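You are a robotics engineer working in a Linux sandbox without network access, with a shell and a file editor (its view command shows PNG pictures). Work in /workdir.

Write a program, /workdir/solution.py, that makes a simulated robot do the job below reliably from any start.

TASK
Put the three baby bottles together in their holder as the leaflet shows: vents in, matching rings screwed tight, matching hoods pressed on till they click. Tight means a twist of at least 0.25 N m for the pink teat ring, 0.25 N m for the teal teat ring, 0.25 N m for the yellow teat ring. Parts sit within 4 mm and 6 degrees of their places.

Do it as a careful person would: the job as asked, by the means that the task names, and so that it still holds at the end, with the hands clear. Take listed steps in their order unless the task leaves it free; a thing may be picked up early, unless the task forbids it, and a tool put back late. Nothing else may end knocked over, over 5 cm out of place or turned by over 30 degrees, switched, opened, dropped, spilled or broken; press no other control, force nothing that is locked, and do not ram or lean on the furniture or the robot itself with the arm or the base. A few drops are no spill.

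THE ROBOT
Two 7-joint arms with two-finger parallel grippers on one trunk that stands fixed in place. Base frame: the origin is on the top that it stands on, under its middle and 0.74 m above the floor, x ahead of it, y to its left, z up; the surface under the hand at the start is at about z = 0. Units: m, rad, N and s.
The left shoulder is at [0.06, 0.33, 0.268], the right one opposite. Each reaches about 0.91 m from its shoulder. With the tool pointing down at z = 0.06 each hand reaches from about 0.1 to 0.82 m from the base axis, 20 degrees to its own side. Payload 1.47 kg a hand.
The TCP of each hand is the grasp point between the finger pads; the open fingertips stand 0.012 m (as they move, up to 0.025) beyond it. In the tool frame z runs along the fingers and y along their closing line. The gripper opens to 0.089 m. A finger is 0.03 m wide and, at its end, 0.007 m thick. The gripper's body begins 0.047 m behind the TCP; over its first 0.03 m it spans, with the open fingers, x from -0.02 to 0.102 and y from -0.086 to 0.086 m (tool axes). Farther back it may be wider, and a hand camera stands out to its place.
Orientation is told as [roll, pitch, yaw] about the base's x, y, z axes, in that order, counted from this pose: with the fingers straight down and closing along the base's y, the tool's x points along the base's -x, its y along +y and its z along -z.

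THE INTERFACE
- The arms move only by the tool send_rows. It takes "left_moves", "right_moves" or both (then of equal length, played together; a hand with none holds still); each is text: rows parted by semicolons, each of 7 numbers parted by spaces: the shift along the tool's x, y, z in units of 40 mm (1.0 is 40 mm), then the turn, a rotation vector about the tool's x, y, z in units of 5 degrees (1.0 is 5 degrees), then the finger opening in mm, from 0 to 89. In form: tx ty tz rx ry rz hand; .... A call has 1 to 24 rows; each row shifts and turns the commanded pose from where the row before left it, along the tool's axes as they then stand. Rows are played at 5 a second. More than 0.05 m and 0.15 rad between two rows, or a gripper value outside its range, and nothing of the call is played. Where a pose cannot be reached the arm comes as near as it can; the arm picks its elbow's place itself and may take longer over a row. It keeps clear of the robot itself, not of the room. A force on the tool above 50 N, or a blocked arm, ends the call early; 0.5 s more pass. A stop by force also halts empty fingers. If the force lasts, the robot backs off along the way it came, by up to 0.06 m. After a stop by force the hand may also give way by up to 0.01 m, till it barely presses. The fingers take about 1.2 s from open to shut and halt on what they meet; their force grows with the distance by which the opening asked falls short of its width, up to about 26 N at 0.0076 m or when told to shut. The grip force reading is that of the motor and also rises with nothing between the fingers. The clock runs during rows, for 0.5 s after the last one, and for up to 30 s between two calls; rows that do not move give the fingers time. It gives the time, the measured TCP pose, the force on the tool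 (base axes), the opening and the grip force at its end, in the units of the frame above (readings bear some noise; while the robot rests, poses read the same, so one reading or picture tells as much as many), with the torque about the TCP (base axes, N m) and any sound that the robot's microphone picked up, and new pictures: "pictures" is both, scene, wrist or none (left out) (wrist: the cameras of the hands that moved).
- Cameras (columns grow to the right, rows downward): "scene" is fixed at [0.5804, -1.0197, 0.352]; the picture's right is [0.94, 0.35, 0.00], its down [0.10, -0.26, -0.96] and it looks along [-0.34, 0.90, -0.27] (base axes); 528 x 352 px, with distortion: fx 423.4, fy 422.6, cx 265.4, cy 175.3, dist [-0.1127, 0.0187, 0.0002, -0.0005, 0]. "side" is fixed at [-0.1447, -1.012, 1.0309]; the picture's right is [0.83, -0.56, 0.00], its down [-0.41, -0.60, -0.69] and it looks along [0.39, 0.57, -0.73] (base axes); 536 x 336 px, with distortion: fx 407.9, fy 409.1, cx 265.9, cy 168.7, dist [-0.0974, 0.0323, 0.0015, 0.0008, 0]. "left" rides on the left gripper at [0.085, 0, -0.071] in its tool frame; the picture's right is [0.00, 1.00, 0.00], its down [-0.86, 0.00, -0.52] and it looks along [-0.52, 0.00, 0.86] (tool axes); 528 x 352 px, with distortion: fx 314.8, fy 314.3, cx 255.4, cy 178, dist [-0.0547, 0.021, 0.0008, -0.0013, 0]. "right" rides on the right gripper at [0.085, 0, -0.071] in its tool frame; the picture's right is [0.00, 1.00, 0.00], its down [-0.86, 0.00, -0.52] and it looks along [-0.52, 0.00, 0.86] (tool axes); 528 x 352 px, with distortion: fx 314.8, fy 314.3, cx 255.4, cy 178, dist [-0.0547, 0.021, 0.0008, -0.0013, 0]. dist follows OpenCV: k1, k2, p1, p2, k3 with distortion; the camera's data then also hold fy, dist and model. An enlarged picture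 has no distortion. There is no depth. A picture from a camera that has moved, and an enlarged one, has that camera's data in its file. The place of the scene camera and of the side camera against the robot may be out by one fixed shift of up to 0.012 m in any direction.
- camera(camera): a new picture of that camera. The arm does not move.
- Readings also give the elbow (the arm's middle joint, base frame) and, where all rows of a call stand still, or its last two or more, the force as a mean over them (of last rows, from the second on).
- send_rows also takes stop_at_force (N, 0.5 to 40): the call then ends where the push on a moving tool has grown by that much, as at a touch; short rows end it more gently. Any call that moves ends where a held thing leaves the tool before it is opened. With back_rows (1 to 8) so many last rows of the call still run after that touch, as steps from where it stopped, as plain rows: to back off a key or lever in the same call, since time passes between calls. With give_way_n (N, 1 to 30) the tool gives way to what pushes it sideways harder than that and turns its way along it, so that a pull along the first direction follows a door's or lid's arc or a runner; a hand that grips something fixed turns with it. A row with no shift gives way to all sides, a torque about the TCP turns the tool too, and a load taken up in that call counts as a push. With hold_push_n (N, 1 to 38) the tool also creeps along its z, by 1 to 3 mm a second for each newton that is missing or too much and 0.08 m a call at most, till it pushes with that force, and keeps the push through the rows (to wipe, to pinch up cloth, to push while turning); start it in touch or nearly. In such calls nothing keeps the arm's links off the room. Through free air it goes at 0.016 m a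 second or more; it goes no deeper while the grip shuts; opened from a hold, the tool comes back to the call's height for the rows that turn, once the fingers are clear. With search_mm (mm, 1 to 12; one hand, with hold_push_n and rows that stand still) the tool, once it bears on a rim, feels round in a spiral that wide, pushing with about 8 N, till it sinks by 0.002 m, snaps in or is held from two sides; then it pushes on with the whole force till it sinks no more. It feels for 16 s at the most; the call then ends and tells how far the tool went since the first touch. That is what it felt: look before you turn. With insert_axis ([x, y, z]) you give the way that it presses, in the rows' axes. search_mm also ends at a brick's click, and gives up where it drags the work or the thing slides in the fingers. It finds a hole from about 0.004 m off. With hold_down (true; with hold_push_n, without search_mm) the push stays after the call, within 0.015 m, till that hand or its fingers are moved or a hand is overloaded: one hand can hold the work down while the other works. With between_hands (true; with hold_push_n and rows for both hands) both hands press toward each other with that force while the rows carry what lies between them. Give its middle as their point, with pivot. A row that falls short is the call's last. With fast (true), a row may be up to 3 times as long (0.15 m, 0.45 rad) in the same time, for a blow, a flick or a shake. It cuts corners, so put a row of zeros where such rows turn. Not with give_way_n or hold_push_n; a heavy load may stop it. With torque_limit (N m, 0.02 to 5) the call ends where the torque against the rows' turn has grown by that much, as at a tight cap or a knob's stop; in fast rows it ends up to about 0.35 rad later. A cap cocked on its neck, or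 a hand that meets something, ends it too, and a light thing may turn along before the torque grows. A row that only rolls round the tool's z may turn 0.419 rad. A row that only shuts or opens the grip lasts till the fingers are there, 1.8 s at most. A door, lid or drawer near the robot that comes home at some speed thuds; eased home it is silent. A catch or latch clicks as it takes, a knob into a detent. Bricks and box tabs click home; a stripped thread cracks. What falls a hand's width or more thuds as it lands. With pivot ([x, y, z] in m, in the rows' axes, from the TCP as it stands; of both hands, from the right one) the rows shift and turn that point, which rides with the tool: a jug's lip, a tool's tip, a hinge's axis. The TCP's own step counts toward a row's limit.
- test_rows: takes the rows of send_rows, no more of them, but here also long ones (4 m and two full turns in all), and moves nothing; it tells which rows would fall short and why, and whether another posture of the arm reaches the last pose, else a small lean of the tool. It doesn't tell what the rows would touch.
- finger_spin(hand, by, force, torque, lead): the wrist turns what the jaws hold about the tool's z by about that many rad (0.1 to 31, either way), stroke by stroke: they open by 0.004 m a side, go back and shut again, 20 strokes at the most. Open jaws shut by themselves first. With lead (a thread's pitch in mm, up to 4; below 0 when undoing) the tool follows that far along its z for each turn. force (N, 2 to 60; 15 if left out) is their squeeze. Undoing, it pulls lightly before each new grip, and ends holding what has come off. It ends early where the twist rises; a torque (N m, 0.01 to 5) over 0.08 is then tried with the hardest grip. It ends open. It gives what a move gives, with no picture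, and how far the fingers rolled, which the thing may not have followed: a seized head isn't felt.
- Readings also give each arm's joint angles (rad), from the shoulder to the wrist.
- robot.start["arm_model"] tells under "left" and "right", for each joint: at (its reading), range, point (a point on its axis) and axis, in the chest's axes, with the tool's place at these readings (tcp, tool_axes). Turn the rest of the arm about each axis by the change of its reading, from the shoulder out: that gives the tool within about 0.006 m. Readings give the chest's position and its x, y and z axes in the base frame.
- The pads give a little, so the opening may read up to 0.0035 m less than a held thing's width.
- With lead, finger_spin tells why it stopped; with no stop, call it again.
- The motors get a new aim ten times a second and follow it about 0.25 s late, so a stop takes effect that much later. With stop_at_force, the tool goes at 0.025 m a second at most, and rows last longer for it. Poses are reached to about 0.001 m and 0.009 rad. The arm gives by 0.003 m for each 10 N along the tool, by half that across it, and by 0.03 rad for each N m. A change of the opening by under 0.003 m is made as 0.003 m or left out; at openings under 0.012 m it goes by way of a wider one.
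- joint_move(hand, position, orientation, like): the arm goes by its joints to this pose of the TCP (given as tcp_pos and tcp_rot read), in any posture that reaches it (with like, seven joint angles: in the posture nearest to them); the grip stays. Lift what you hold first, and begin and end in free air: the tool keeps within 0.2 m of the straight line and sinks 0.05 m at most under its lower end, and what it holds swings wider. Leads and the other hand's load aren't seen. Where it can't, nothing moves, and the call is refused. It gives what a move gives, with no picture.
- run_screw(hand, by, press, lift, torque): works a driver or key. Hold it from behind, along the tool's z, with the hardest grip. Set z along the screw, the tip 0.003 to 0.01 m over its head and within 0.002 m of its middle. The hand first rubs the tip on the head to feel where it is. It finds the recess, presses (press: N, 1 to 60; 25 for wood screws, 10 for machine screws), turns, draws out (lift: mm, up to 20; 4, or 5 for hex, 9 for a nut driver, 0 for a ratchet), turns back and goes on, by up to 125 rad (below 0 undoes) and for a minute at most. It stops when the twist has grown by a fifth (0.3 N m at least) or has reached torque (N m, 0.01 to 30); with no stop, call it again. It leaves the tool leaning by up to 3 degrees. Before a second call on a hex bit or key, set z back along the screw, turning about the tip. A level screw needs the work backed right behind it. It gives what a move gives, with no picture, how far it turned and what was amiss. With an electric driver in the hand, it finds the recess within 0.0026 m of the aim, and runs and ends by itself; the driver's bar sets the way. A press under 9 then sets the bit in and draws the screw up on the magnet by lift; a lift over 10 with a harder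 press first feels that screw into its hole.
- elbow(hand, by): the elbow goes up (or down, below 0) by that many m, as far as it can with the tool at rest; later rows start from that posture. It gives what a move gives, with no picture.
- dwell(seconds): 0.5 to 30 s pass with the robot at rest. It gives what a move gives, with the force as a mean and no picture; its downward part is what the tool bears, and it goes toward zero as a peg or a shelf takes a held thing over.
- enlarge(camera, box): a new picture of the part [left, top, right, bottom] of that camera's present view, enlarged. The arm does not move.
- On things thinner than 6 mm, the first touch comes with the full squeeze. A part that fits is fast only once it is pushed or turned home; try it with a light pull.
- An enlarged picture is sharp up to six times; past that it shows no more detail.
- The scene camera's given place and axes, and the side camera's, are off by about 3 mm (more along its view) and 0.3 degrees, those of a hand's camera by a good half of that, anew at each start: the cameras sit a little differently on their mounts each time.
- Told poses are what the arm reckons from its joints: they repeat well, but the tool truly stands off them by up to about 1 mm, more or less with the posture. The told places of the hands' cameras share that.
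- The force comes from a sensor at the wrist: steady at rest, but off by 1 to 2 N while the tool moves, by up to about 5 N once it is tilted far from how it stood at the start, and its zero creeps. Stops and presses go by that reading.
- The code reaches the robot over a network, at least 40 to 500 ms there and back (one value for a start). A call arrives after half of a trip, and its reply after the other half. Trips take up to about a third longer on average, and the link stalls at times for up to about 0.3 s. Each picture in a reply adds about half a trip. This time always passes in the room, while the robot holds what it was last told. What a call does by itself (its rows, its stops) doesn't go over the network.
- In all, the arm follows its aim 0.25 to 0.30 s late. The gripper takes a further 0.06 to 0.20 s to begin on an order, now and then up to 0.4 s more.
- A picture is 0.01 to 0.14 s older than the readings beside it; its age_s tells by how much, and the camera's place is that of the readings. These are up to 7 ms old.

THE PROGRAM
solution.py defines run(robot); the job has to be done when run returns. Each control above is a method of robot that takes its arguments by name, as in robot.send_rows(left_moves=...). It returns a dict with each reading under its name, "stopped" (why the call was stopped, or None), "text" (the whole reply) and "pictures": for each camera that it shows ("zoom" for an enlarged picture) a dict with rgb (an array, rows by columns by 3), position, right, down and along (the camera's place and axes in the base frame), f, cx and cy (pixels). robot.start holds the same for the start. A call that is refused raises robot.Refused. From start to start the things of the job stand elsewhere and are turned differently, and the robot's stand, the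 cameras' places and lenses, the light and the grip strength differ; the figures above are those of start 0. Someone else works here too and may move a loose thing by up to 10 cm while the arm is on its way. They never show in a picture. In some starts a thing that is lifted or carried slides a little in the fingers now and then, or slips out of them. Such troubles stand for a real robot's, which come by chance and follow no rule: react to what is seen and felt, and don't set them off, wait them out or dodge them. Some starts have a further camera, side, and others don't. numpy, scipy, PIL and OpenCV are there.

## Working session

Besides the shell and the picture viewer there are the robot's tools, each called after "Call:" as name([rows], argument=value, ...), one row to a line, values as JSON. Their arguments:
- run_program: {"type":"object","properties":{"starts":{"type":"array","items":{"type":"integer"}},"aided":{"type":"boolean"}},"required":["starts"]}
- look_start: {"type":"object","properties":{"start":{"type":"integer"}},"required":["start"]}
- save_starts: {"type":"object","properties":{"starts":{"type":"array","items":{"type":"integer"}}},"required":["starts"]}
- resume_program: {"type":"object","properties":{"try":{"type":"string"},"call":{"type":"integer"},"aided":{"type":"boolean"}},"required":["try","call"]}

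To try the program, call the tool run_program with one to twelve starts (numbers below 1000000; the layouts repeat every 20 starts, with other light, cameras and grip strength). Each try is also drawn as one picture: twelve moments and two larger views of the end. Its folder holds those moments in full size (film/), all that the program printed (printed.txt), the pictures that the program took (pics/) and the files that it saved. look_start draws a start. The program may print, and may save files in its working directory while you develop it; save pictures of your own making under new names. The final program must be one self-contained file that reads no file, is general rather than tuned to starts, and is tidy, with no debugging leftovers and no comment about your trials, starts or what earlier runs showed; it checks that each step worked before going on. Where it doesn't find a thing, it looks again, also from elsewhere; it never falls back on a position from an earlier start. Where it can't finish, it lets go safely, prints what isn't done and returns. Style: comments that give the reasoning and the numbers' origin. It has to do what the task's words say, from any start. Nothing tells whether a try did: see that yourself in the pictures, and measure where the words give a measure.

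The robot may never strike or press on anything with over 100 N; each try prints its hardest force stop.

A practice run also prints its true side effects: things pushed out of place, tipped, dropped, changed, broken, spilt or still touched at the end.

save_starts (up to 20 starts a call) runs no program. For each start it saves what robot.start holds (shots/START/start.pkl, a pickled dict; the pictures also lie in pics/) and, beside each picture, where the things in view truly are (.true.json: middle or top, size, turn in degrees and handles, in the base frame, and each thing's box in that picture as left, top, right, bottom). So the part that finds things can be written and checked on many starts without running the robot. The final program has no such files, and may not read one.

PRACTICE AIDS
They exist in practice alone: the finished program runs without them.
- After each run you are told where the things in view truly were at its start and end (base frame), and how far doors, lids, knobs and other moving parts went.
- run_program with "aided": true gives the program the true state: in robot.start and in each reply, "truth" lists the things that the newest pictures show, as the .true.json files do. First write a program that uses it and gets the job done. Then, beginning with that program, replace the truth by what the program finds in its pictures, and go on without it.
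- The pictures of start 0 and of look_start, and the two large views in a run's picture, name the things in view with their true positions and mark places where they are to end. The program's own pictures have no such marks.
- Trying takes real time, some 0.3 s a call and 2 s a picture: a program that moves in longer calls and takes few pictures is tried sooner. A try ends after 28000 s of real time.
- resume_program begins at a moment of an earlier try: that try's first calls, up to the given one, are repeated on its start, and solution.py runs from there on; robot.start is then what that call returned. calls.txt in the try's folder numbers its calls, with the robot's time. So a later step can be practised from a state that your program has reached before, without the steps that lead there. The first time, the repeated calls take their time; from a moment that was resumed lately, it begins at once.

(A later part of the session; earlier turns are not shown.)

```bash
cd /workdir; cat src/80_job.py
```

```text
# ----------------------------------------------------------------------------- the job


class Job:
    """Works through the leaflet's steps: bottles into their wells, vents, teat rings, hoods.
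    Each step is chosen from the scene as it is then believed to be, so that after any trouble
    it is enough to back out and look."""

    PATIENCE = 8  # troubles in a row at one well before it is left as it is
    TIGHT = 0.35  # N m: the 0.25 asked, 0.05 that the thread takes to run, and 0.05 for the sensor's error
    PITCH = 0.004 / (2 * np.pi)  # m that a ring sinks for each rad

    def __init__(self, robot):
        self.scene = Scene()
        self.mover = Mover(robot, self.scene)
        self.eyes = Eyes(self.mover)
        self.exits = []  # for each hand that is in among the things: (hand, opening, corners of its way out)
        self.troubles = Counter()  # by well
        self.well = None  # the one being worked on
        self.doubt = True  # does the table have to be surveyed?
        # A refused call, or a picture on which the geometry breaks down, is met like any other trouble.
        self.mishaps = Trouble, robot.Refused, ValueError, IndexError, cv2.error

    # --- what to do next

    def stage(self, colour):
        """How many of the leaflet's steps are done in a well."""
        stack = self.scene.stacks[colour]
        return len(stack) - bool(stack and stack[-1].shape in (RING, HOOD) and not stack[-1].fast)

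    def due(self):
        wells = [colour for colour in COLOURS if self.stage(colour) < len(SHAPES) and self.troubles[colour] < self.PATIENCE]
        return [colour for colour in wells if self.stage(colour) == min(map(self.stage, wells))]

    def work(self):
        checked = False
        for _ in range(150):  # some 35 steps are needed
            try:
                self.withdraw()
                if self.doubt and not any(self.mover.load.values()):
                    self.eyes.survey()
                    self.doubt, checked = False, True
                if self.due():
                    checked = False
                    self.step()
                elif checked or any(self.mover.load.values()):
                    return
                else:
                    self.doubt = True  # a last look over it all
            except self.mishaps as trouble:
                print(f"Trouble: {trouble}.")
                self.doubt = self.doubt or not isinstance(trouble, Replan)
                self.troubles.update([self.well] if self.well else COLOURS)
                self.well = None
                if min(self.troubles[colour] for colour in COLOURS) > self.PATIENCE:
                    return

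    def step(self):
        scene, wells = self.scene, self.due()
        planner = Planner(self.mover, whim=0.5 * max(max(self.troubles[colour] for colour in wells) - 1, 0))
        for hand in HANDS:
            if self.mover.load[hand]:
                return self.deliver(planner, hand, wells)
        for self.well in wells:
            stack = scene.stacks[self.well]
            if len(stack) > self.stage(self.well):
                plan, act = (planner.screwing, self.screw) if stack[-1].shape is RING else (planner.pressing, self.click)
                ways = plan(stack)
                if not ways:
                    return self.make_room(planner, stack[-1])
                act(ways, stack[-1])
                stack[-1].fast, self.troubles[self.well] = True, 0
                return
        tasks = [(part, colour) for part in scene.loose() for colour in wells if part.seen and scene.fits(part, colour)]
        if not tasks:
            raise Trouble(f"a part for the {self.well} bottle is missing")
        for plan, act in ((planner.direct, self.pick), (planner.detour, self.pick), (planner.detour_by_tube, self.pick),
                          (planner.pushing, self.push)):
            for part, self.well in tasks:
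                ways = plan(part, scene.seat(part, self.well), scene.under(self.well))
                if ways:
                    return act(ways)
        self.make_room(planner, tasks[-1][0])

    def make_room(self, planner, work):
        ways = planner.clearing(work)
        if not ways:
            raise Trouble(f"the {work} can't be reached")
        self.pick(ways)

    def deliver(self, planner, hand, wells):
        """Take a held part to its seat; or to the table, if this hold won't do or keeps failing, or
        if the hand is needed for a survey."""
        scene, hold, seat, under = self.scene, self.mover.load[hand], None, ()
        hold.tries += 1
        for self.well in (colour for colour in wells if scene.fits(hold.part, colour)):
            seat, under = scene.seat(hold.part, self.well), scene.under(self.well)
            ways = not self.doubt and hold.tries <= 3 and planner.carrying(hand, hold, seat, under)
            if ways:
                return self.put(ways, self.well)
        self.put(planner.laying(hand, hold, seat, under))
        self.troubles.update([self.well])

    def finish(self):
        """Lay down what is held, take the arms away, and tell what is left."""
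        mover = self.mover
        for hand in 2 * HANDS:
            try:
                self.withdraw()
                if mover.load[hand]:
                    self.put(Planner(mover).laying(hand, mover.load[hand]))
                mover.park(hand)
            except self.mishaps as trouble:
                print(f"Trouble: {trouble}.")
        steps = ("bottle in its well", "vent in", "teat ring screwed tight", "hood clicked on")
        left = [f"{colour}: {', '.join(steps[self.stage(colour):])}" for colour in COLOURS if self.stage(colour) < len(steps)]
        print("Not done: " + "; ".join(left) + "." if left else "All three bottles are put together.")

    # --- getting in and out

    def reach(self, ways, loaded=False):
        """Travel to the start of the first of these ways to which there is a route."""
        for way in (ways or [])[:6]:
            self.mover.use(way.hand)
            if not loaded:
                self.mover.grip(way.hand, way.opening)
            if self.mover.travel(way.hand, way.q_lifted if loaded else way.q[-1]):
                return way
        raise Trouble("there is no clear way")

    def approach(self, way, colour=None):
        """From its hover, bring an empty hand to a loose part, or to the stack in a well. It looks
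        twice on the way, since things may have been moved. Gives the tool's pose there."""
        mover, hand, part, p, R = self.mover, way.hand, way.hold.part, way.p, way.R
        self.exits.append((hand, way.opening, p + way.back))
        for offset in way.back[::-1]:
            mover.slide(hand, p + offset, R)
            self.look(hand, part.middle, colour, None if colour else part)
            p, R = self.corrected(way, part)
        mover.slide(hand, p - 0.06 * R[:, 2], R)
        self.exits[-1] = hand, way.opening, p + way.back
        mover.slide(hand, p, stop_at_force=5)
        return p, R

    def look(self, hand, point, colour=None, part=None):
        """Take a close look at a well or at a loose part, and at what stands round it."""
        view = self.eyes.close_view(hand, point)
        if part and not self.eyes.shows([view], part):
            raise Trouble(f"the {part} is not where it was")
        if colour and self.eyes.well_shows(view, colour) is False:
            raise Trouble(f"the {self.scene.under(colour)[-1]} is not in its place")
        if self.troubles[self.well] < 3:  # what has outlasted several surveys is a trick of the light
            self.eyes.check_round(view, point)

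    @staticmethod
    def corrected(way, part):
        """The tool's pose for a part as it is now known, if the plan's clearances still hold there."""
        p, R = way.hold.tool_pose(part, way.R)
        if norm(p - way.p) > 0.007 or norm(turn_between(R, way.R)) > 0.1:
            raise Replan(f"the {part} is a little off")
        return p, R

    def withdraw(self):
        """Take the hands out of tight places as they came, the last one in first."""
        mover = self.mover
        self.check_loads()
        while self.exits:
            hand, opening, corners = self.exits.pop()
            if opening and abs(mover.asked[hand] - opening) > 0.001:
                mover.grip(hand, opening)
            for corner in corners:
                for _ in range(2):  # a part that slips out stops the move
                    if corner[2] < mover.pose(hand)[0][2] - 0.002 or not mover.rows(hand, corner):
                        break
        self.check_loads()

    def check_loads(self):
        """The fingers shut further once a part has slipped out."""
        for hand, hold in self.mover.load.items():
            if hold and self.mover.opening(hand) < 0.6 * hold.width:
                hold.part.base, self.mover.load[hand] = self.mover.pose(hand)[0], None
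                raise Trouble(f"the {hold.part} has slipped out")

    # --- taking and putting

    def close_on(self, hand, hold):
        self.mover.grip(hand, 0)
        # The pads give up to 3.5 mm, and a hood's thin wall as much again.
        if not 0.85 * hold.width - 0.003 < self.mover.opening(hand) < hold.width + 0.003:
            raise Trouble(f"the fingers have missed the {hold.part}")

    def pick(self, ways):
        way = self.reach(ways)
        p = self.approach(way)[0]
        self.close_on(way.hand, way.hold)
        self.mover.load[way.hand], way.hold.part.seen = way.hold, False
        self.exits[-1] = way.hand, None, [p + step for step in way.lift[1:]]
        self.withdraw()

    def push(self, ways):
        way = self.reach(ways)
        p, part = self.approach(way)[0], way.hold.part
        self.mover.rows(way.hand, p + way.lift[1], stop_at_force=4)
        shift = (self.mover.pose(way.hand)[0] - p) * [1, 1, 0]
        self.exits[-1] = way.hand, None, [p + shift + step - way.lift[1] for step in way.lift[2:]]
        part.base = part.base + shift - 0.01 * unit(shift)
        self.doubt = True  # it may have rolled
        self.troubles.update([self.well])

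    def put(self, ways, colour=None):
        """Set the held part into a well, or on the table. It may have slid in the fingers, so it is
        measured with its place in one picture from above, and again just before they meet."""
        scene, mover = self.scene, self.mover
        way = self.reach(ways, loaded=True)
        hand, hold, part, p, R = way.hand, way.hold, way.hold.part, way.p, way.R
        hanging = colour and part.shape is VENT
        self.exits.append((hand, None, [p + step for step in way.lift[1:]]))
        above = UP * (0.012 + (part.shape.entry if colour else 0.01))
        for offset in (way.lift[-1], above):
            mover.slide(hand, p + offset, R)
            self.check_loads()
            self.look(hand, way.part.middle, colour)
            seat = scene.seat(part, colour) if colour else way.part
            goal = Planner.over_rim(hold, seat) if hanging else seat
            p, R = self.corrected(way, goal)
        mover.slide(hand, p + above, R)
        free = mover.force(hand)[2]
        mover.rows(hand, p - UP * (0 if hanging else 0.004), stop_at_force=3)
        if colour and not hanging:
            self.work_in(hand, free, p[2], ring=part.shape is RING)
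        self.check_loads()
        now = hold.carried(*mover.pose(hand))
        if colour and (now.base[2] > goal.base[2] + 0.004 or norm(now.base - goal.base) > 0.012):
            raise Replan(f"the {part} does not go down")
        mover.press(hand, 0.5, free, deepest=np.inf)
        self.exits[-1] = hand, way.opening, mover.pose(hand)[0] + way.back
        mover.load[hand] = None
        part.put(seat)
        if colour:
            scene.stacks[colour].append(part)
        self.withdraw()
        self.look(hand, seat.middle, colour, None if colour else part)
        if colour:
            self.troubles[colour] = 0

    def work_in(self, hand, free, height, ring):
        """A part that is a millimetre or two off catches on the rim. A light push slides it in, well
        short of the 20 N at which it would slide in the fingers; failing that, it feels round."""
        mover = self.mover
        if ring or mover.pose(hand)[0][2] > height + 0.002:
            mover.press(hand, 11, free, deepest=height - 0.004)
        if mover.pose(hand)[0][2] > height + 0.0035:
            mover.rows(hand, hold_push_n=10, search_mm=4, insert_axis=(-UP @ mover.aim[hand][1]).tolist())

    # --- fastening

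    def screw(self, plans, ring):
        """One hand holds the bottle while the other turns the ring, stroke by stroke."""
        mover = self.mover
        way, stroke, steady = self.take_places(plans)
        self.approach(steady, ring.colour)
        self.close_on(steady.hand, steady.hold)
        hand, (p, R) = way.hand, self.approach(way, ring.colour)
        turned, start = 0.0, ring.base[2]
        # The thread has 1.4 turns, and up to one more may pass before it takes.
        for _ in range(int(6 * np.pi / stroke) + 3):
            free, zero = mover.force(hand)[2], self.twist(hand, ring)
            self.close_on(hand, way.hold)
            mover.press(hand, 5, free, deepest=p[2] - 0.008)
            angle, tight = self.turn_ring(hand, ring, stroke, zero)
            turned += angle
            ring.base[2] = RING_HOME if tight else max(start - self.PITCH * turned, RING_HOME)
            if tight:
                return self.withdraw()
            mover.grip(hand, way.opening)
            p = way.hold.tool_pose(ring, R)[0]
            back = arc(p, R, ring.base, np.linspace(angle, 0, int(abs(angle) / 0.12) + 2))
            if mover.trace(hand, list(zip(*back)), stop_at_force=8):
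                raise Trouble(f"the {hand} hand has met something by the {ring}")
            if norm(mover.pose(hand)[0] - p) > 0.002:
                mover.slide(hand, p, R)
        raise Trouble(f"the {ring} does not tighten")

    def take_places(self, plans):
        """Bring both hands to their hovers. The arm that goes first may bar the other's way."""
        mover = self.mover
        for _, way, stroke, steady in plans[:8]:
            for first, second in ((way, steady), (steady, way)):
                mover.use(first.hand)
                mover.grip(first.hand, first.opening)
                mover.grip(second.hand, second.opening)
                if mover.travel(first.hand, first.q[-1]) and mover.travel(second.hand, second.q[-1]):
                    return way, stroke, steady
        raise Trouble("there is no room to screw the ring on")

    def twist(self, hand, ring):
        """The torque on the tool about a ring's axis, against screwing it on."""
        lever = self.mover.pose(hand)[0] - ring.base
        return self.mover.state[hand + "_torque"][2] + np.cross(lever, self.mover.force(hand))[2]

    def swing(self, hand, ring, angle, **options):
        """Swing the tool clockwise about a ring, sinking with the thread. Gives how far it went."""
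        mover = self.mover
        before, angles = mover.pose(hand)[1], np.linspace(0, angle, int(angle / 0.1) + 2)[1:]
        p, R = arc(*mover.aim[hand], ring.base, angles)
        stopped = mover.trace(hand, list(zip(p - UP * self.PITCH * angles[:, None], R)), **options)
        if (stopped and "torque" not in stopped) or mover.opening(hand) < RING.waist[1] - 0.004:
            raise Trouble(f"the grip on the {ring} is lost")
        return -(before @ turn_between(before, mover.pose(hand)[1]))[2]

    def turn_ring(self, hand, ring, stroke, zero):
        """One stroke; gives how far it went and whether the ring is tight. Once the ring is down, the
        twist grows by 0.08 N m for each 0.1 rad, which is as far as a stop overruns, so the last of it
        is done in small steps. A stop also slackens the arm: the twist tells only after such a step."""
        turned, easy, firm = 0.0, 1, 0
        while turned < stroke - 0.03:
            if easy > 1:
                angle, easy = self.swing(hand, ring, stroke - turned, torque_limit=0.08), 0
            else:
                angle, twist = self.swing(hand, ring, 0.035), self.twist(hand, ring) - zero
                easy, firm = easy + 1 if twist < 0.11 else 0, firm + (twist > self.TIGHT - 0.06)
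                if twist >= self.TIGHT or firm > 6:  # over many readings, the sensor's error evens out
                    return turned + angle, True
            turned += angle
            if angle < 0.005:  # the arm is at the end of its reach
                break
        return turned, False

    def click(self, ways, hood):
        """Press a hood down with the shut fingertips, a few newtons at a time, till it is heard."""
        mover, way = self.mover, self.reach(ways)
        hand, p = way.hand, self.approach(way, hood.colour)[0]
        free, mover.heard = mover.force(hand)[2], ""
        if not mover.rows(hand, p - 0.012 * UP, stop_at_force=3):
            raise Trouble(f"the {hood} is not to be felt")
        for newtons in range(12, 39, 4):  # push fits take up to 30 N
            mover.press(hand, newtons, free, deepest=p[2] - 0.012)
            if "snap" in mover.heard or "click" in mover.heard:
                return self.withdraw()
        raise Trouble(f"the {hood} does not click")


def run(robot):
    job = Job(robot)
    job.work()
    job.finish()
```

```bash
cd /workdir; cat tools/rv.py; echo ------; cat tools/x_log.py; echo -----; cat /tmp/ed1.py; cat /tmp/keep.py; ls runs/031_start1 | head -50; grep -v "    rows" runs/031_start1/log.txt | tail -60
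```

```text
"rebuild a logged view: rv.load(file) -> eyes, view"
import sys,pickle; sys.path.insert(0,'/workdir/tools'); sys.path.insert(0,'/workdir')
import numpy as np, cv2, solution as S
from solution import *
from fake import Fake
np.set_printoptions(precision=4,suppress=True,linewidth=200)
def set_scene(sc,sn):
    for p,(b,a,s,r,f) in zip(sc.parts,sn['parts']): p.base,p.axis,p.seen,p.resting,p.fast=b.copy(),a.copy(),s,r,f
    sc.holder,sc.stand,sc.leaflet=[x and K(*x) for x,K in zip(sn['fix'],(Holder,Stand,Leaflet))]
    if sc.holder: sc.holder.order=sn['order']
    sc.stacks={c:[sc.parts[i] for i in s] for c,s in sn['stacks'].items()}
def start_of(f): return int(f.split('_start')[1].split('/')[0])
def make(f,rec):
    sc=Scene(); fk=Fake(start_of(f)%20,vars(S)); m=Mover(fk,sc); e=Eyes(m); set_scene(sc,rec['scene'])
    for h in HANDS: e.mounts[h][:]=rec['mounts'][h]
    return e
def view(e,rec):
    m=e.mover; m.state=rec['state']; m.robot.camera=lambda camera:rec['reply']; m.load={h:None for h in HANDS}
    if rec['load']:
        i,lean,z,w,b,a=rec['load']; h=Hold(e.scene.parts[i],lean,z,0,0,w); h.base,h.axis=b.copy(),a.copy(); m.load[rec['hand']]=h
    return e.view(rec['hand'],rec['depth'])
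def load(f):
    rec=pickle.load(open(f,'rb')); e=make(f,rec); return e,view(e,rec),rec
PAL=np.array([(0,0,0),(60,110,60),(200,200,200),(0,0,0),(0,0,0),(0,0,0),(255,100,160),(0,200,180),(255,210,0),(80,150,255)],np.uint8)
def draw(e,v,things=None,K=1,labels=True):
    im=cv2.resize(np.clip(v.image,0,255).astype(np.uint8),None,fx=K,fy=K,interpolation=cv2.INTER_CUBIC)
    held=[h.carried(*e.mover.pose(k)) for k,h in e.mover.load.items() if h]
    for t in (things or e.scene.things())+held:
        P,px,_,_=v.outline(t)
        hid=hidden(P,v.position,[o for o in e.scene.things() if o is not t]) if len(P) else []
        for (x,y),h in zip(px,hid): cv2.circle(im,(int((x+.5)*K),int((y+.5)*K)),0 if K==1 else 1,(90,90,255) if h else (255,0,0),-1)
    return np.hstack([im,cv2.resize(PAL[v.labels],None,fx=K,fy=K,interpolation=cv2.INTER_NEAREST)]) if labels else im
def save(ims,n,f='/workdir/out/rv.png'):
    while len(ims)%n: ims.append(ims[0]*0)
    cv2.imwrite(f,np.vstack([np.hstack(ims[i:i+n]) for i in range(0,len(ims),n)])[...,::-1])
if __name__=='__main__':
    d=sys.argv[1]; save([draw(*load(f'{d}/{n}.pkl')[:2]) for n in sys.argv[2:]],2)
------


# ---- development logging (not part of the final program)
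import time as _time, pickle as _pk, traceback as _tb, builtins as _bi
np.set_printoptions(precision=4,suppress=True,linewidth=220)
_L=open('log.txt','w'); _J={}; _N=Counter(); _T=[]
def _log(*a):
    m=_J.get('job'); _bi.print('%6.1f %5.0f #%d'%(m.mover.state['t'] if m else 0,_time.process_time(),_N['calls']),*a,file=_L,flush=True)
def print(*a):
    _log('PRINT',*a); _T.append(' '.join(map(str,a)))
    if str(a[0]).startswith('Trouble'):
        _N['tr']+=1; _log('   at',__import__('sys').exc_info()[0].__name__,[f.name for f in _tb.extract_tb(__import__('sys').exc_info()[2])][1:])
        if _N['tr']<12 and _J.get('last'): _pk.dump(_J['last'],open('tr%02d.pkl'%_N['tr'],'wb'))
def _snap(sc): return dict(parts=[(p.base.copy(),p.axis.copy(),p.seen,p.resting,p.fast) for p in sc.parts],fix=[x and (x.base.copy(),x.yaw) for x in(sc.holder,sc.stand,sc.leaflet)],order=sc.holder and sc.holder.order,stacks={c:[sc.parts.index(p) for p in s] for c,s in sc.stacks.items()})
_NAME={'bottle':'%s bottle','vent':'vent tube%.0s','teat ring':'%s teat ring','hood':'%s bottle hood'}
def _err(part,truth):
    T=[t for t in truth or() if t['name']==(_NAME[part.shape.name]%part.colour if isinstance(part,Part) else 'bottle holder')]
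    if not T: return '?'
    if not isinstance(part,Part): return '%s dyaw %.1f'%(((part.base-T[0]['centre'])*1e3).round(1)[:2],(np.degrees(part.yaw)-T[0]['yaw']+90)%180-90)
    t=min(T,key=lambda t:norm(part.middle-t['centre'])); return '%s tilt %.0f/%.0f'%(((part.middle-t['centre'])*1e3).round(1),np.degrees(part.tilt),t['tilt'])
class _R:
    def __init__(s,r): s.r=r; s.start=r.start; s.Refused=r.Refused
    def __getattr__(s,n):
        def f(**a):
            _N['calls']+=1; q0=n=='joint_move' and _J['job'].mover.joints(a['hand'])
            if _J['job'].mover.state['t']>TMAX or _N['tr']>TRMAX: raise RuntimeError('dev limit')
            try: d=getattr(s.r,n)(**a)
            except s.Refused as e: _log('  REFUSED',n,str(e)[:150],a.get('hand'),np.round(q0,2),np.round(a.get('like',0),2),'other',_J['job'].mover.joints(other(a.get('hand'))).round(2)); raise
            if n=='camera': _J['pic']=d; _N['pics']+=1
            elif n=='send_rows':
                h='left' if 'left_moves' in a else 'right'
                _log('    rows',h[0],a[h+'_moves'].count(';')+1,{k:v for k,v in a.items() if 'moves' not in k and k!='insert_axis'} or '',d[h+'_tcp_pos'],'F',d[h+'_wrist_force'],'Tz',d[h+'_torque'][2],'op',d[h+'_opening'],(d['stopped'] or '')[:140],d.get('heard') or '')
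            elif n=='joint_move':
                e=np.abs(np.array(d[a['hand']+'_joint angles'])-a['like']).max()
                if e>.3 or d['stopped'] or d.get('heard'): _log('    JM',a['hand'],'off %.2f'%e,d['stopped'],d.get('heard'),q0.round(2),np.round(a['like'],2),np.round(d[a['hand']+'_joint angles'],2),'other',_J['job'].mover.joints(other(a['hand'])).round(2))
            return d
        return f
def _wrap(cls,name,show):
    f=getattr(cls,name)
    def g(self,*a,**k):
        _log(name,show(self,*a,**k)); return f(self,*a,**k)
    setattr(cls,name,g)
def _w(w): return w and '%s %s lean %.0f cost %.1f at %s'%(w.hand,w.hold.part,np.degrees(w.hold.lean),w.cost,w.p)
for _n in('pick','push','put'): _wrap(Job,_n,lambda s,w,c=None:'%s %s'%(_w(w and w[0]),c or ''))
for _n in('screw','click'): _wrap(Job,_n,lambda s,p,st:st)
_wrap(Job,'make_room',lambda s,p,w:w)
_wrap(Job,'approach',lambda s,w,c=None:_w(w))
_survey=Eyes.survey
def _sv(self):
    _log('survey'); _J['views']=[]; pre=_snap(self.scene)
    try: _survey(self)
    finally:
        V,_J['views']=_J['views'],None; _N['sv']+=1; truth=[t for v in V for t in v['reply'].get('truth') or()]
        if 1<_N['sv']<5 or any(not p.seen for p in self.scene.parts) and _N['sv']<7: _pk.dump(dict(views=V,pre=pre,post=_snap(self.scene)),open('sv%02d.pkl'%_N['sv'],'wb'))
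        _log('  surveyed',len(V),'unseen',[str(p) for p in self.scene.parts if not p.seen],{c:len(s) for c,s in self.scene.stacks.items()},self.scene.holder and self.scene.holder.order)
        if truth: _log('  err',_err(self.scene.holder,truth),[_err(p,truth) for p in self.scene.parts if p.seen])
Eyes.survey=_sv
_ml=Eyes.measure_load
def _m(v,h,p,R):
    b=_ml(v,h,p,R); _J['sup']=edge_support([v],b); return b
Eyes.measure_load=staticmethod(_m)
_view=Eyes.view
def _vw(self,hand,depth=2.0):
    h=self.mover.load[hand]; before=h and (h.base.copy(),h.axis.copy()); sn=_snap(self.scene)
    v=_view(self,hand,depth); _J['view']=v
    rec=dict(hand=hand,depth=depth,reply=_J['pic'],state={k:x for k,x in self.mover.state.items() if k!='pictures'},mounts={k:m.copy() for k,m in self.mounts.items()},scene=sn,load=h and (self.scene.parts.index(h.part),h.lean,h.z,h.width,*before))
    if _J.get('views') is not None: _J['views'].append(rec)
    else:
        _J['last']=rec
        if KEEP: _N['kept']+=1; _pk.dump(rec,open('v%03d.pkl'%_N['kept'],'wb'))
    if h: _log('   load',h.part,'moved',((h.at(h.z)-before[0]-h.z*before[1])*1e3).round(1),'%.1f deg'%np.degrees(angle_between(h.axis,before[1])),'sup %.2f'%_J['sup'],'err',_err(h.carried(*self.mover.pose(hand)),_J['pic'].get('truth')))
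    return v
Eyes.view=_vw
_look=Job.look
def _lk(self,hand,point,colour=None,part=None):
    t=part or (self.scene.stacks[colour][-1] if colour and self.scene.stacks[colour] else self.scene.holder if colour else None); b=t and t.middle.copy()
    try: _look(self,hand,point,colour,part)
    finally:
        v=_J['view']
        if t: _log('   look',_N['kept'],t,'moved',((t.middle-b)*1e3).round(1),'ev %.2f/%.2f'%evidence([v],t),'edge %d/%d'%edge_counts([v],t,self.scene.things()),'err',_err(t,_J['pic'].get('truth')))
Job.look=_lk
KEEP=False; TMAX=1500; TRMAX=12
def run(robot):
    if 'arm_model' not in robot.start: robot.start['arm_model']=MODEL0
    job=_J['job']=Job(_R(robot))
    try: job.work(); job.finish()
    except Exception: _log(_tb.format_exc()); _T.append(_tb.format_exc()[-100:])
    _bi.print('t=%.0f cpu=%.0f calls=%d pics=%d'%(job.mover.state['t'],_time.process_time(),_N['calls'],_N['pics']),' | '.join(x.replace('Trouble: ','')[:110] for x in _T)[-900:])
-----
import re
def sub(f,a,b,n=1):
    s=open('/workdir/src/'+f).read(); assert s.count(a)==n,(f,a,s.count(a)); open('/workdir/src/'+f,'w').write(s.replace(a,b))
if __name__=='__main__':
  # arms
  sub('20_arms.py','FULLY_OPEN = 0.089\n','FULLY_OPEN = 0.089\nJOINT_WEIGHTS = np.array([1.5, 1.5, 1.0, 1.0, 0.6, 0.6, 0.35])  # how much of the arm each joint swings\n')
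  sub('50_motion.py','\n\nJOINT_WEIGHTS = np.array([1.5, 1.5, 1.0, 1.0, 0.6, 0.6, 0.35])  # how much of the arm each joint swings\n','')
  sub('20_arms.py','''    def room(self, q):''','''    def elbow_rise(self, q):
        """The upward share of the direction in which the elbow stands off the line from shoulder to wrist."""
        shoulder, elbow, wrist = np.swapaxes(self._chain(q)[2][:, 1::2], 0, 1)
        line = unit(wrist - shoulder)
        return unit(np.cross(line, np.cross(elbow - shoulder, line)))[:, 2]

    def room(self, q):''')
  # things
  sub('30_things.py',"SHAPES = (BOTTLE, VENT, RING, HOOD)  # in the leaflet's order\n","SHAPES = (BOTTLE, VENT, RING, HOOD)  # in the leaflet's order\nRING_HOME = 0.1135  # the height of a ring's foot once it is screwed down\n")
  sub('80_job.py',"RING_HOME = 0.1135  # the height of a tight ring's foot\n\n\n","")
  # vision
  sub('40_vision.py','''    way, middle = unit(camera - points), points.mean(0)
''','''    way, far, middle = unit(camera - points), norm(camera - points), points.mean(0)
''')
  sub('40_vision.py','''                walked += np.maximum(1.3 * gap, 0.004)''','''                walked = np.minimum(walked + np.maximum(1.3 * gap, 0.004), far)''')
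  sub('40_vision.py','''        return points[good], across[good], np.sum((edge - points) * across, 1)[good], np.sum(labels[:, half + 3] != UNKNOWN)''',
  '''        # A teat's outline is lost against a white background.
        lost = (looks == PLAIN) & inside[:, half + 3] & isinstance(thing, Part)
        looked = np.sum((labels[:, half + 3] != UNKNOWN) & ~lost)
        return points[good], across[good], np.sum((edge - points) * across, 1)[good], looked''')
  sub('40_vision.py','''            apart = all(thing.distance(core).min() > -0.002 for thing in others if resting or not thing.hollow)''',
  '''            apart = all(thing.distance(core).min() > -0.002 for thing in others
                        if not (guess.hollow and thing.paint == PAINT["blue"]) and (resting or not thing.hollow))''')
  # eyes
  sub('60_eyes.py','''        most = edge_support([view], best) + 0.15
        for swing in (0, 0.25, -0.25, 0.55, -0.55) if most < 0.8 else ():''','''        most = max(edge_support([view], best) + 0.2, 0.5)  # a change has to fit clearly better
        for swing in (0, 0.25, -0.25, 0.55, -0.55) if most < 0.9 else ():''')
  sub('60_eyes.py','''        if near < least * looked or norm(fitted[0].base - stack[0].base) > 0.006:
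            return False
        for part in stack:
            part.base[:2] = fitted[0].base[:2]
''','''        shift = (fitted[0].base - stack[0].base) * [1, 1, 0]
        if len(views) == 1:  # the more one view slants, the less it tells about the distance
            sight = unit(stack[-1].middle - views[0].position) * [1, 1, 0]
            shift -= sight * (shift @ sight)
        if near < least * looked or norm(shift) > 0.006:
            return False
        for part in stack:
            part.base = part.base + shift
''')
  sub('60_eyes.py','''        holder.base, holder.yaw = fitted.base, fitted.yaw
        return True
''','''        if not scene.stacks[colour]:
            holder.base, holder.yaw = fitted.base, fitted.yaw
        return True
''')
  # motion
  sub('80_job.py','''class Replan(Trouble):
    """Things are about where they were, but not quite as the plan had them; no survey is needed."""


''','')
  sub('50_motion.py','''class Mast(Fixture):''','''class Replan(Trouble):
    """Things are about where they were, but the plan won't do; no survey is needed."""


class Mast(Fixture):''')
  sub('50_motion.py','''        self.heard = ""  # the sounds so far
''','''        self.unreached = {h: [] for h in HANDS}  # postures from which the robot would not go on
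        self.heard = ""  # the sounds so far
''')
  sub('50_motion.py','''        # The spheres are some 5 mm fatter than the links, which shows where the arm folds up.
        for late, early in ((link >= 5, link <= 2), (link == 8, (link == 3) | (link == 4))):
            gap = np.minimum(gap, 0.012 + sphere_gaps(centres[:, late], radii[late], centres[:, early], radii[early]))
''','''        # The spheres are some 5 mm fatter than the links, which shows where the arm folds up;
        # from its own column, though, the robot keeps 10 mm more than they do.
        for late, early, leeway in ((link >= 5, link <= 1, -0.003), (link >= 5, link == 2, 0.012),
                                    (link == 8, (link == 3) | (link == 4), 0.012)):
            gap = np.minimum(gap, leeway + sphere_gaps(centres[:, late], radii[late], centres[:, early], radii[early]))
''')
  sub('50_motion.py','''        """By how much each posture is clear enough for travelling."""
        things, table, robot = self.gaps(hand, q, self.tool_spheres(hand))
        return np.minimum.reduce([things - self.THING_GAP, (table - self.TRAVEL_HEIGHT) / 3, robot - self.ROBOT_GAP])
''','''        """By how much each posture is clear enough for travelling. The elbow has to be up, too:
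        joint_move swaps a posture in which it rises by less than about a quarter for another one."""
        things, table, robot = self.gaps(hand, q, self.tool_spheres(hand))
        return np.minimum.reduce([things - self.THING_GAP, (table - self.TRAVEL_HEIGHT) / 3, robot - self.ROBOT_GAP,
                                  (self.arms[hand].elbow_rise(q) - 0.28) / 10])
''')
  sub('50_motion.py','''            limits = self.arms[hand].limits
''','''            sample[5] = max(sample[5], min(start[5], goal[5], 0.4))  # the wrist is not flipped without need
            limits = self.arms[hand].limits
''')
  s=open('/workdir/src/50_motion.py').read()
  a=s.index('    def legs(self'); b=s.index('    def travel(self')
  s=s[:a]+'''    def legs(self, hand, a, b, bow):
        """Split a joint move till each leg is one that joint_move takes as it is: the tool within
        bow of its chord (0.2 m are allowed) and 0.035 m under its lower end (0.05 m are allowed).
        It also tips a load the shortest way from its first slant to its last, whatever the joints do."""
        share = np.linspace(0, 1, 11)[:, None]
        p, R = self.arms[hand].pose(a + (b - a) * share)
        chord, slant = (x[0] + (x[-1] - x[0]) * share for x in (p, R[:, 2]))
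        if (norm(p - chord).max() < bow and p[:, 2].min() > min(p[0, 2], p[-1, 2]) - 0.035
                and not (self.load[hand] and (angle_between(R[:, 2], slant).max() > 0.08 or abs(b[6] - a[6]) > 2.5))):
            return [b]
        return self.legs(hand, a, (a + b) / 2, bow) + self.legs(hand, (a + b) / 2, b, bow)

'''+s[b:]
  a=s.index('    def leg(self'); b=s.index('    def parked(self')
  s=s[:a]+'''    def leg(self, hand, q):
        """One joint move. With a load the robot refuses some, near a straight wrist; the tool is then
        led along the same path by rows. Tells whether the arm has come to about that posture."""
        arm, start = self.arms[hand], self.joints(hand)
        p, R = arm.pose(q)
        try:
            self.call("joint_move", hand=hand, position=p.tolist(), like=q.tolist(),
                      orientation=Rotation.from_matrix(R @ TOOL_DOWN).as_euler("xyz").tolist())
        except self.robot.Refused:
            if not self.load[hand]:
                return False
            count = int(np.abs(q - start) @ [1, 1, 1, 1, 0.4, 0.4, 0.4] / 0.04) + 2  # within a row's limits
            self.trace(hand, list(zip(*arm.pose(np.linspace(start, q, count)[1:]))))
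        now, axes = self.pose(hand)
        there = not self.state["stopped"] and norm(now - p) < 0.005 and norm(turn_between(axes, R)) < 0.05
        self.aim[hand] = (p, R) if there else (now, axes)
        if self.state["stopped"]:
            raise Trouble(f"the {hand} arm was stopped: {self.state['stopped']}")
        return there and np.abs(self.joints(hand) - q).max() < 0.5

'''+s[b:]
  open('/workdir/src/50_motion.py','w').write(s)
  sub('50_motion.py','''        if stopped or norm(now - p) > 0.003 or norm(turn_between(axes, R)) > 0.05:
            raise Trouble(f"the {hand} hand did not get there: {stopped or 'out of reach'}")
''','''        if stopped:
            raise Trouble(f"the {hand} hand was stopped: {stopped}")
        if norm(now - p) > 0.003 or norm(turn_between(axes, R)) > 0.05:
            self.unreached[hand].append(self.joints(hand))
            raise Replan(f"the {hand} hand can't get there")
''')
  # plans
  sub('70_plans.py','''        good &= (things > 0.0025)''','''        for posture in mover.unreached[hand]:
            good &= np.abs(q - posture).max(1) > 0.25
        good &= (things > 0.0025)''')
  sub('70_plans.py','''        cost += self.whim * self.mover.random.uniform()''','''        cost += 0.5 * (q[:, 5] < 0.3) + self.whim * self.mover.random.uniform()''')
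  # job
  sub('80_job.py','''        if abs(self.mover.opening(hand) - hold.width + 0.001) > 0.004:  # the pads give up to 3.5 mm
''','''        # The pads give up to 3.5 mm, and a hood's thin wall as much again.
        if not 0.85 * hold.width - 0.003 < self.mover.opening(hand) < hold.width + 0.003:
''')
  sub('80_job.py','''        if hanging:
            self.look(hand, seat.middle, colour)  # a tube that has met the rim swings aside
        elif colour:
''','''        if colour and not hanging:
''')
  s=open('/workdir/src/80_job.py').read()
  a=s.index('        turned, start = 0.0, ring.base[2]'); b=s.index('    def take_places')
  s=s[:a]+'''        turned, start = 0.0, ring.base[2]
        while turned < 8 * np.pi:  # the thread has 1.4 turns, and up to one more may pass before it takes
            free, zero = mover.force(hand)[2], self.twist(hand, ring)
            self.close_on(hand, way.hold)
            mover.press(hand, 5, free, deepest=p[2] - 0.008)
            angle, tight = self.turn_ring(hand, ring, stroke, zero)
            turned += angle
            ring.base[2] = RING_HOME if tight else max(start - self.PITCH * turned, RING_HOME)
            if tight:
                return self.withdraw()
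            mover.grip(hand, way.opening)
            p = way.hold.tool_pose(ring, R)[0]
            back = arc(p, R, ring.base, np.linspace(angle, 0, int(abs(angle) / 0.12) + 2))
            if mover.trace(hand, list(zip(*back)), stop_at_force=8):
                raise Trouble(f"the {hand} hand has met something by the {ring}")
            if norm(mover.pose(hand)[0] - p) > 0.002:
                mover.slide(hand, p, R)
        raise Trouble(f"the {ring} does not tighten")

'''+s[b:]
  a=s.index('    def swing(self'); b=s.index('    def click(self')
  s=s[:a]+'''    def swing(self, hand, ring, angle, **options):
        """Swing the tool clockwise about a ring, sinking with the thread. Gives how far it went."""
        mover = self.mover
        before, angles = mover.pose(hand)[1], np.linspace(0, angle, int(angle / 0.1) + 2)[1:]
        p, R = arc(*mover.aim[hand], ring.base, angles)
        stopped = mover.trace(hand, list(zip(p - UP * self.PITCH * angles[:, None], R)), **options)
        if (stopped and "torque" not in stopped) or mover.opening(hand) < RING.waist[1] - 0.004:
            raise Trouble(f"the grip on the {ring} is lost")
        return -(before @ turn_between(before, mover.pose(hand)[1]))[2]

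    def turn_ring(self, hand, ring, stroke, zero):
        """One stroke; gives how far it went and whether the ring is tight. Once the ring is down, the
        twist grows by 0.08 N m for each 0.1 rad, which is as far as a stop overruns, so the last of it
        is done in small steps. A stop also slackens the arm: the twist tells only after such a step."""
        turned, easy = 0.0, 1
        while turned < stroke - 0.03:
            if easy > 1:
                angle, easy = self.swing(hand, ring, stroke - turned, torque_limit=0.08), 0
            else:
                angle, twist = self.swing(hand, ring, 0.04), self.twist(hand, ring) - zero
                if twist >= self.TIGHT:
                    return turned + angle, True
                easy = easy + 1 if twist < 0.11 else 0
            turned += angle
            if angle < 0.005:  # the arm is at the end of its reach
                break
        return turned, False

'''+s[b:]
  open('/workdir/src/80_job.py','w').write(s)
KEEP=True; TMAX=2200; TRMAX=8
calls.txt
film
film.png
log.txt
pics
printed.txt
solution.py
sv02.pkl
sv03.pkl
sv04.pkl
tr01.pkl
tr02.pkl
tr03.pkl
tr04.pkl
tr05.pkl
tr06.pkl
tr07.pkl
tr08.pkl
tr09.pkl
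v001.pkl
v002.pkl
v003.pkl
v004.pkl
v005.pkl
v006.pkl
v007.pkl
v008.pkl
v009.pkl
v010.pkl
v011.pkl
v012.pkl
v013.pkl
v014.pkl
v015.pkl
v016.pkl
v017.pkl
v018.pkl
v019.pkl
v020.pkl
v021.pkl
v022.pkl
v023.pkl
v024.pkl
v025.pkl
v026.pkl
v027.pkl
v028.pkl
v029.pkl
v030.pkl
v031.pkl
1128.3    58 #677    look 77 teal hood moved [ 0.2 -1.4 -1.8] ev 0.75/0.72 edge 83/129 err [-4.8  5.3 -1.8] tilt 86/112
1134.9    58 #680 PRINT Trouble: the fingers have missed the teal hood.
1134.9    58 #680    at Trouble ['step', 'g', 'pick', 'close_on']
1139.4    58 #683 survey
1185.5    61 #706   surveyed 10 unseen [] {'pink': 4, 'teal': 3, 'yellow': 3} ['yellow', 'teal', 'pink']
1185.5    61 #706   err [0.9 0.2] dyaw 0.3 ['[-0.2  0.3  0. ] tilt 0/0', '[0.3 0.6 0. ] tilt 0/0', '[1.3 0.3 0. ] tilt 0/0', '[-0.2  0.3  0.5] tilt 0/0', '[1.3 0.3 0.5] tilt 0/0', '[ 1.3 -0.4  0.5] tilt 0/0', '[-0.2  0.3  0.8] tilt 0/0', '[0.3 0.6 0.8] tilt 0/0', '[1.3 0.3 0.8] tilt 0/0', '[-0.2  0.3  0.8] tilt 0/0', '[-4.   8.  -3.6] tilt 87/110', '[ 0.3 -0.5 -0.4] tilt 0/0']
1185.5    62 #706 pick left teal hood lean 72 cost 0.7 at [ 0.5515 -0.0478  0.029 ] 
1192.6    62 #708 approach left teal hood lean 72 cost 0.7 at [ 0.5515 -0.0478  0.029 ]
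1193.4    62 #710    look 78 teal hood moved [ 1.6 -0.6 -4.6] ev 0.69/0.62 edge 53/97 err [-2.4  7.4 -8.2] tilt 88/110
1193.4    62 #710 PRINT Trouble: the teal hood is a little off.
1193.4    62 #710    at Replan ['step', 'g', 'pick', 'g', 'approach', 'corrected']
1194.5    63 #711 pick right teal hood lean 87 cost 1.5 at [ 0.5551 -0.0487  0.0272] 
1204.3    63 #716 approach right teal hood lean 87 cost 1.5 at [ 0.5551 -0.0487  0.0272]
1205.9    63 #718    look 79 teal hood moved [ 0.7  1.9 -1.2] ev 0.56/0.51 edge 62/95 err [-1.7  9.3 -9.3] tilt 94/110
1205.9    63 #718 PRINT Trouble: the teal hood is a little off.
1205.9    63 #718    at Replan ['step', 'g', 'pick', 'g', 'approach', 'corrected']
1207.0    73 #719 pick right yellow hood lean -15 cost 0.4 at [ 0.4363 -0.2263  0.0284] 
1223.4    73 #722 approach right yellow hood lean -15 cost 0.4 at [ 0.4363 -0.2263  0.0284]
1224.2    73 #724    look 80 yellow hood moved [ 0.4  0.8 -0. ] ev 0.71/0.77 edge 90/95 err [ 0.6  0.2 -0.4] tilt 0/0
1225.7    73 #726    look 81 yellow hood moved [ 0.5  0.  -0.2] ev 0.80/0.84 edge 127/128 err [ 1.2  0.2 -0.6] tilt 0/0
1233.7    73 #730 put right yellow hood lean -15 cost 0.6 at [ 0.2999 -0.1766  0.1585] yellow
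1236.2    73 #733    load yellow hood moved [-0.3  0.3  1.2] 1.7 deg sup 0.73 err [ 1.2  1.2 -0.7] tilt 1/0
1236.2    73 #733    look 82 yellow teat ring moved [0.1 0.4 0. ] ev 0.90/0.93 edge 142/163 err [1.3 0.7 0.8] tilt 0/0
1237.5    74 #735    load yellow hood moved [ 0.1  0.1 -0.4] 1.1 deg sup 0.58 err [ 1.6  0.6 -0.1] tilt 1/1
1237.5    74 #735    look 83 yellow teat ring moved [ 0.2 -0.   0. ] ev 0.55/0.86 edge 109/118 err [1.5 0.7 0.8] tilt 0/0
1244.4    74 #741    look 84 yellow hood moved [0. 0. 0.] ev 0.81/0.67 edge 80/110 err [ 0.6  0.7 -0.3] tilt 0/0
1244.4    75 #741 click yellow hood
1249.4    75 #743 approach right yellow hood lean 15 cost 0.8 at [ 0.3006 -0.1759  0.2135]
1250.2    75 #745    look 85 yellow hood moved [ 0.2 -0.3  0. ] ev 0.86/0.76 edge 66/77 err [ 0.8  0.5 -0.3] tilt 0/0
1251.4    75 #747    look 86 yellow hood moved [-0.4  0.1  0. ] ev 0.86/0.76 edge 72/80 err [ 0.4  0.6 -0.3] tilt 0/0
1269.1    79 #763 pick right teal hood lean 110 cost 2.5 at [ 0.5588 -0.0478  0.0293] 
1277.8    79 #765 approach right teal hood lean 110 cost 2.5 at [ 0.5588 -0.0478  0.0293]
1278.6    79 #767    look 87 teal hood moved [-0.5 -0.8  1.4] ev 0.58/0.52 edge 62/90 err [-2.2  8.5 -8. ] tilt 93/110
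1280.0    79 #769    look 88 teal hood moved [-1.2 -0.5 -0.3] ev 0.59/0.54 edge 65/123 err [-3.4  8.1 -8.3] tilt 94/110
1283.7    79 #771 PRINT Trouble: the right hand was stopped: stopped in row 3 (right hand): the force on the tool changed by as much as was asked; the commanded pose now lies on the row's line, as far along as the tool got.
1283.7    79 #771    at Trouble ['step', 'g', 'pick', 'g', 'approach', 'slide']
1283.7    79 #772 Traceback (most recent call last):
  File "solution.py", line 2151, in run
    try: job.work(); job.finish()
         ~~~~~~~~^^
  File "solution.py", line 1759, in work
    self.withdraw()
    ~~~~~~~~~~~~~^^
  File "solution.py", line 1893, in withdraw
    if corner[2] < mover.pose(hand)[0][2] - 0.002 or not mover.rows(hand, corner):
                                                         ~~~~~~~~~~^^^^^^^^^^^^^^
  File "solution.py", line 1161, in rows
    return self.trace(hand, [(p0 + shift * k, R0 @ turn(spin * k)) for k in np.arange(1, count + 1) / count], **options)
           ~~~~~~~~~~^^^^^^^^^^^^^^^^^^^^^^^^^^^^^^^^^^^^^^^^^^^^^^^^^^^^^^^^^^^^^^^^^^^^^^^^^^^^^^^^^^^^^^^^^^^^^^^^^^^
  File "solution.py", line 1150, in trace
    self.call("send_rows", **{hand + "_moves": ";".join(lines)}, **options)
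    ~~~~~~~~~^^^^^^^^^^^^^^^^^^^^^^^^^^^^^^^^^^^^^^^^^^^^^^^^^^^^^^^^^^^^^^
  File "solution.py", line 988, in call
    self.state = getattr(self.robot, name)(**arguments)
                 ~~~~~~~~~~~~~~~~~~~~~~~~~^^^^^^^^^^^^^
  File "solution.py", line 2091, in f
    if _J['job'].mover.state['t']>TMAX or _N['tr']>TRMAX: raise RuntimeError('dev limit')
                                                          ^^^^^^^^^^^^^^^^^^^^^^^^^^^^^^^
RuntimeError: dev limit
```

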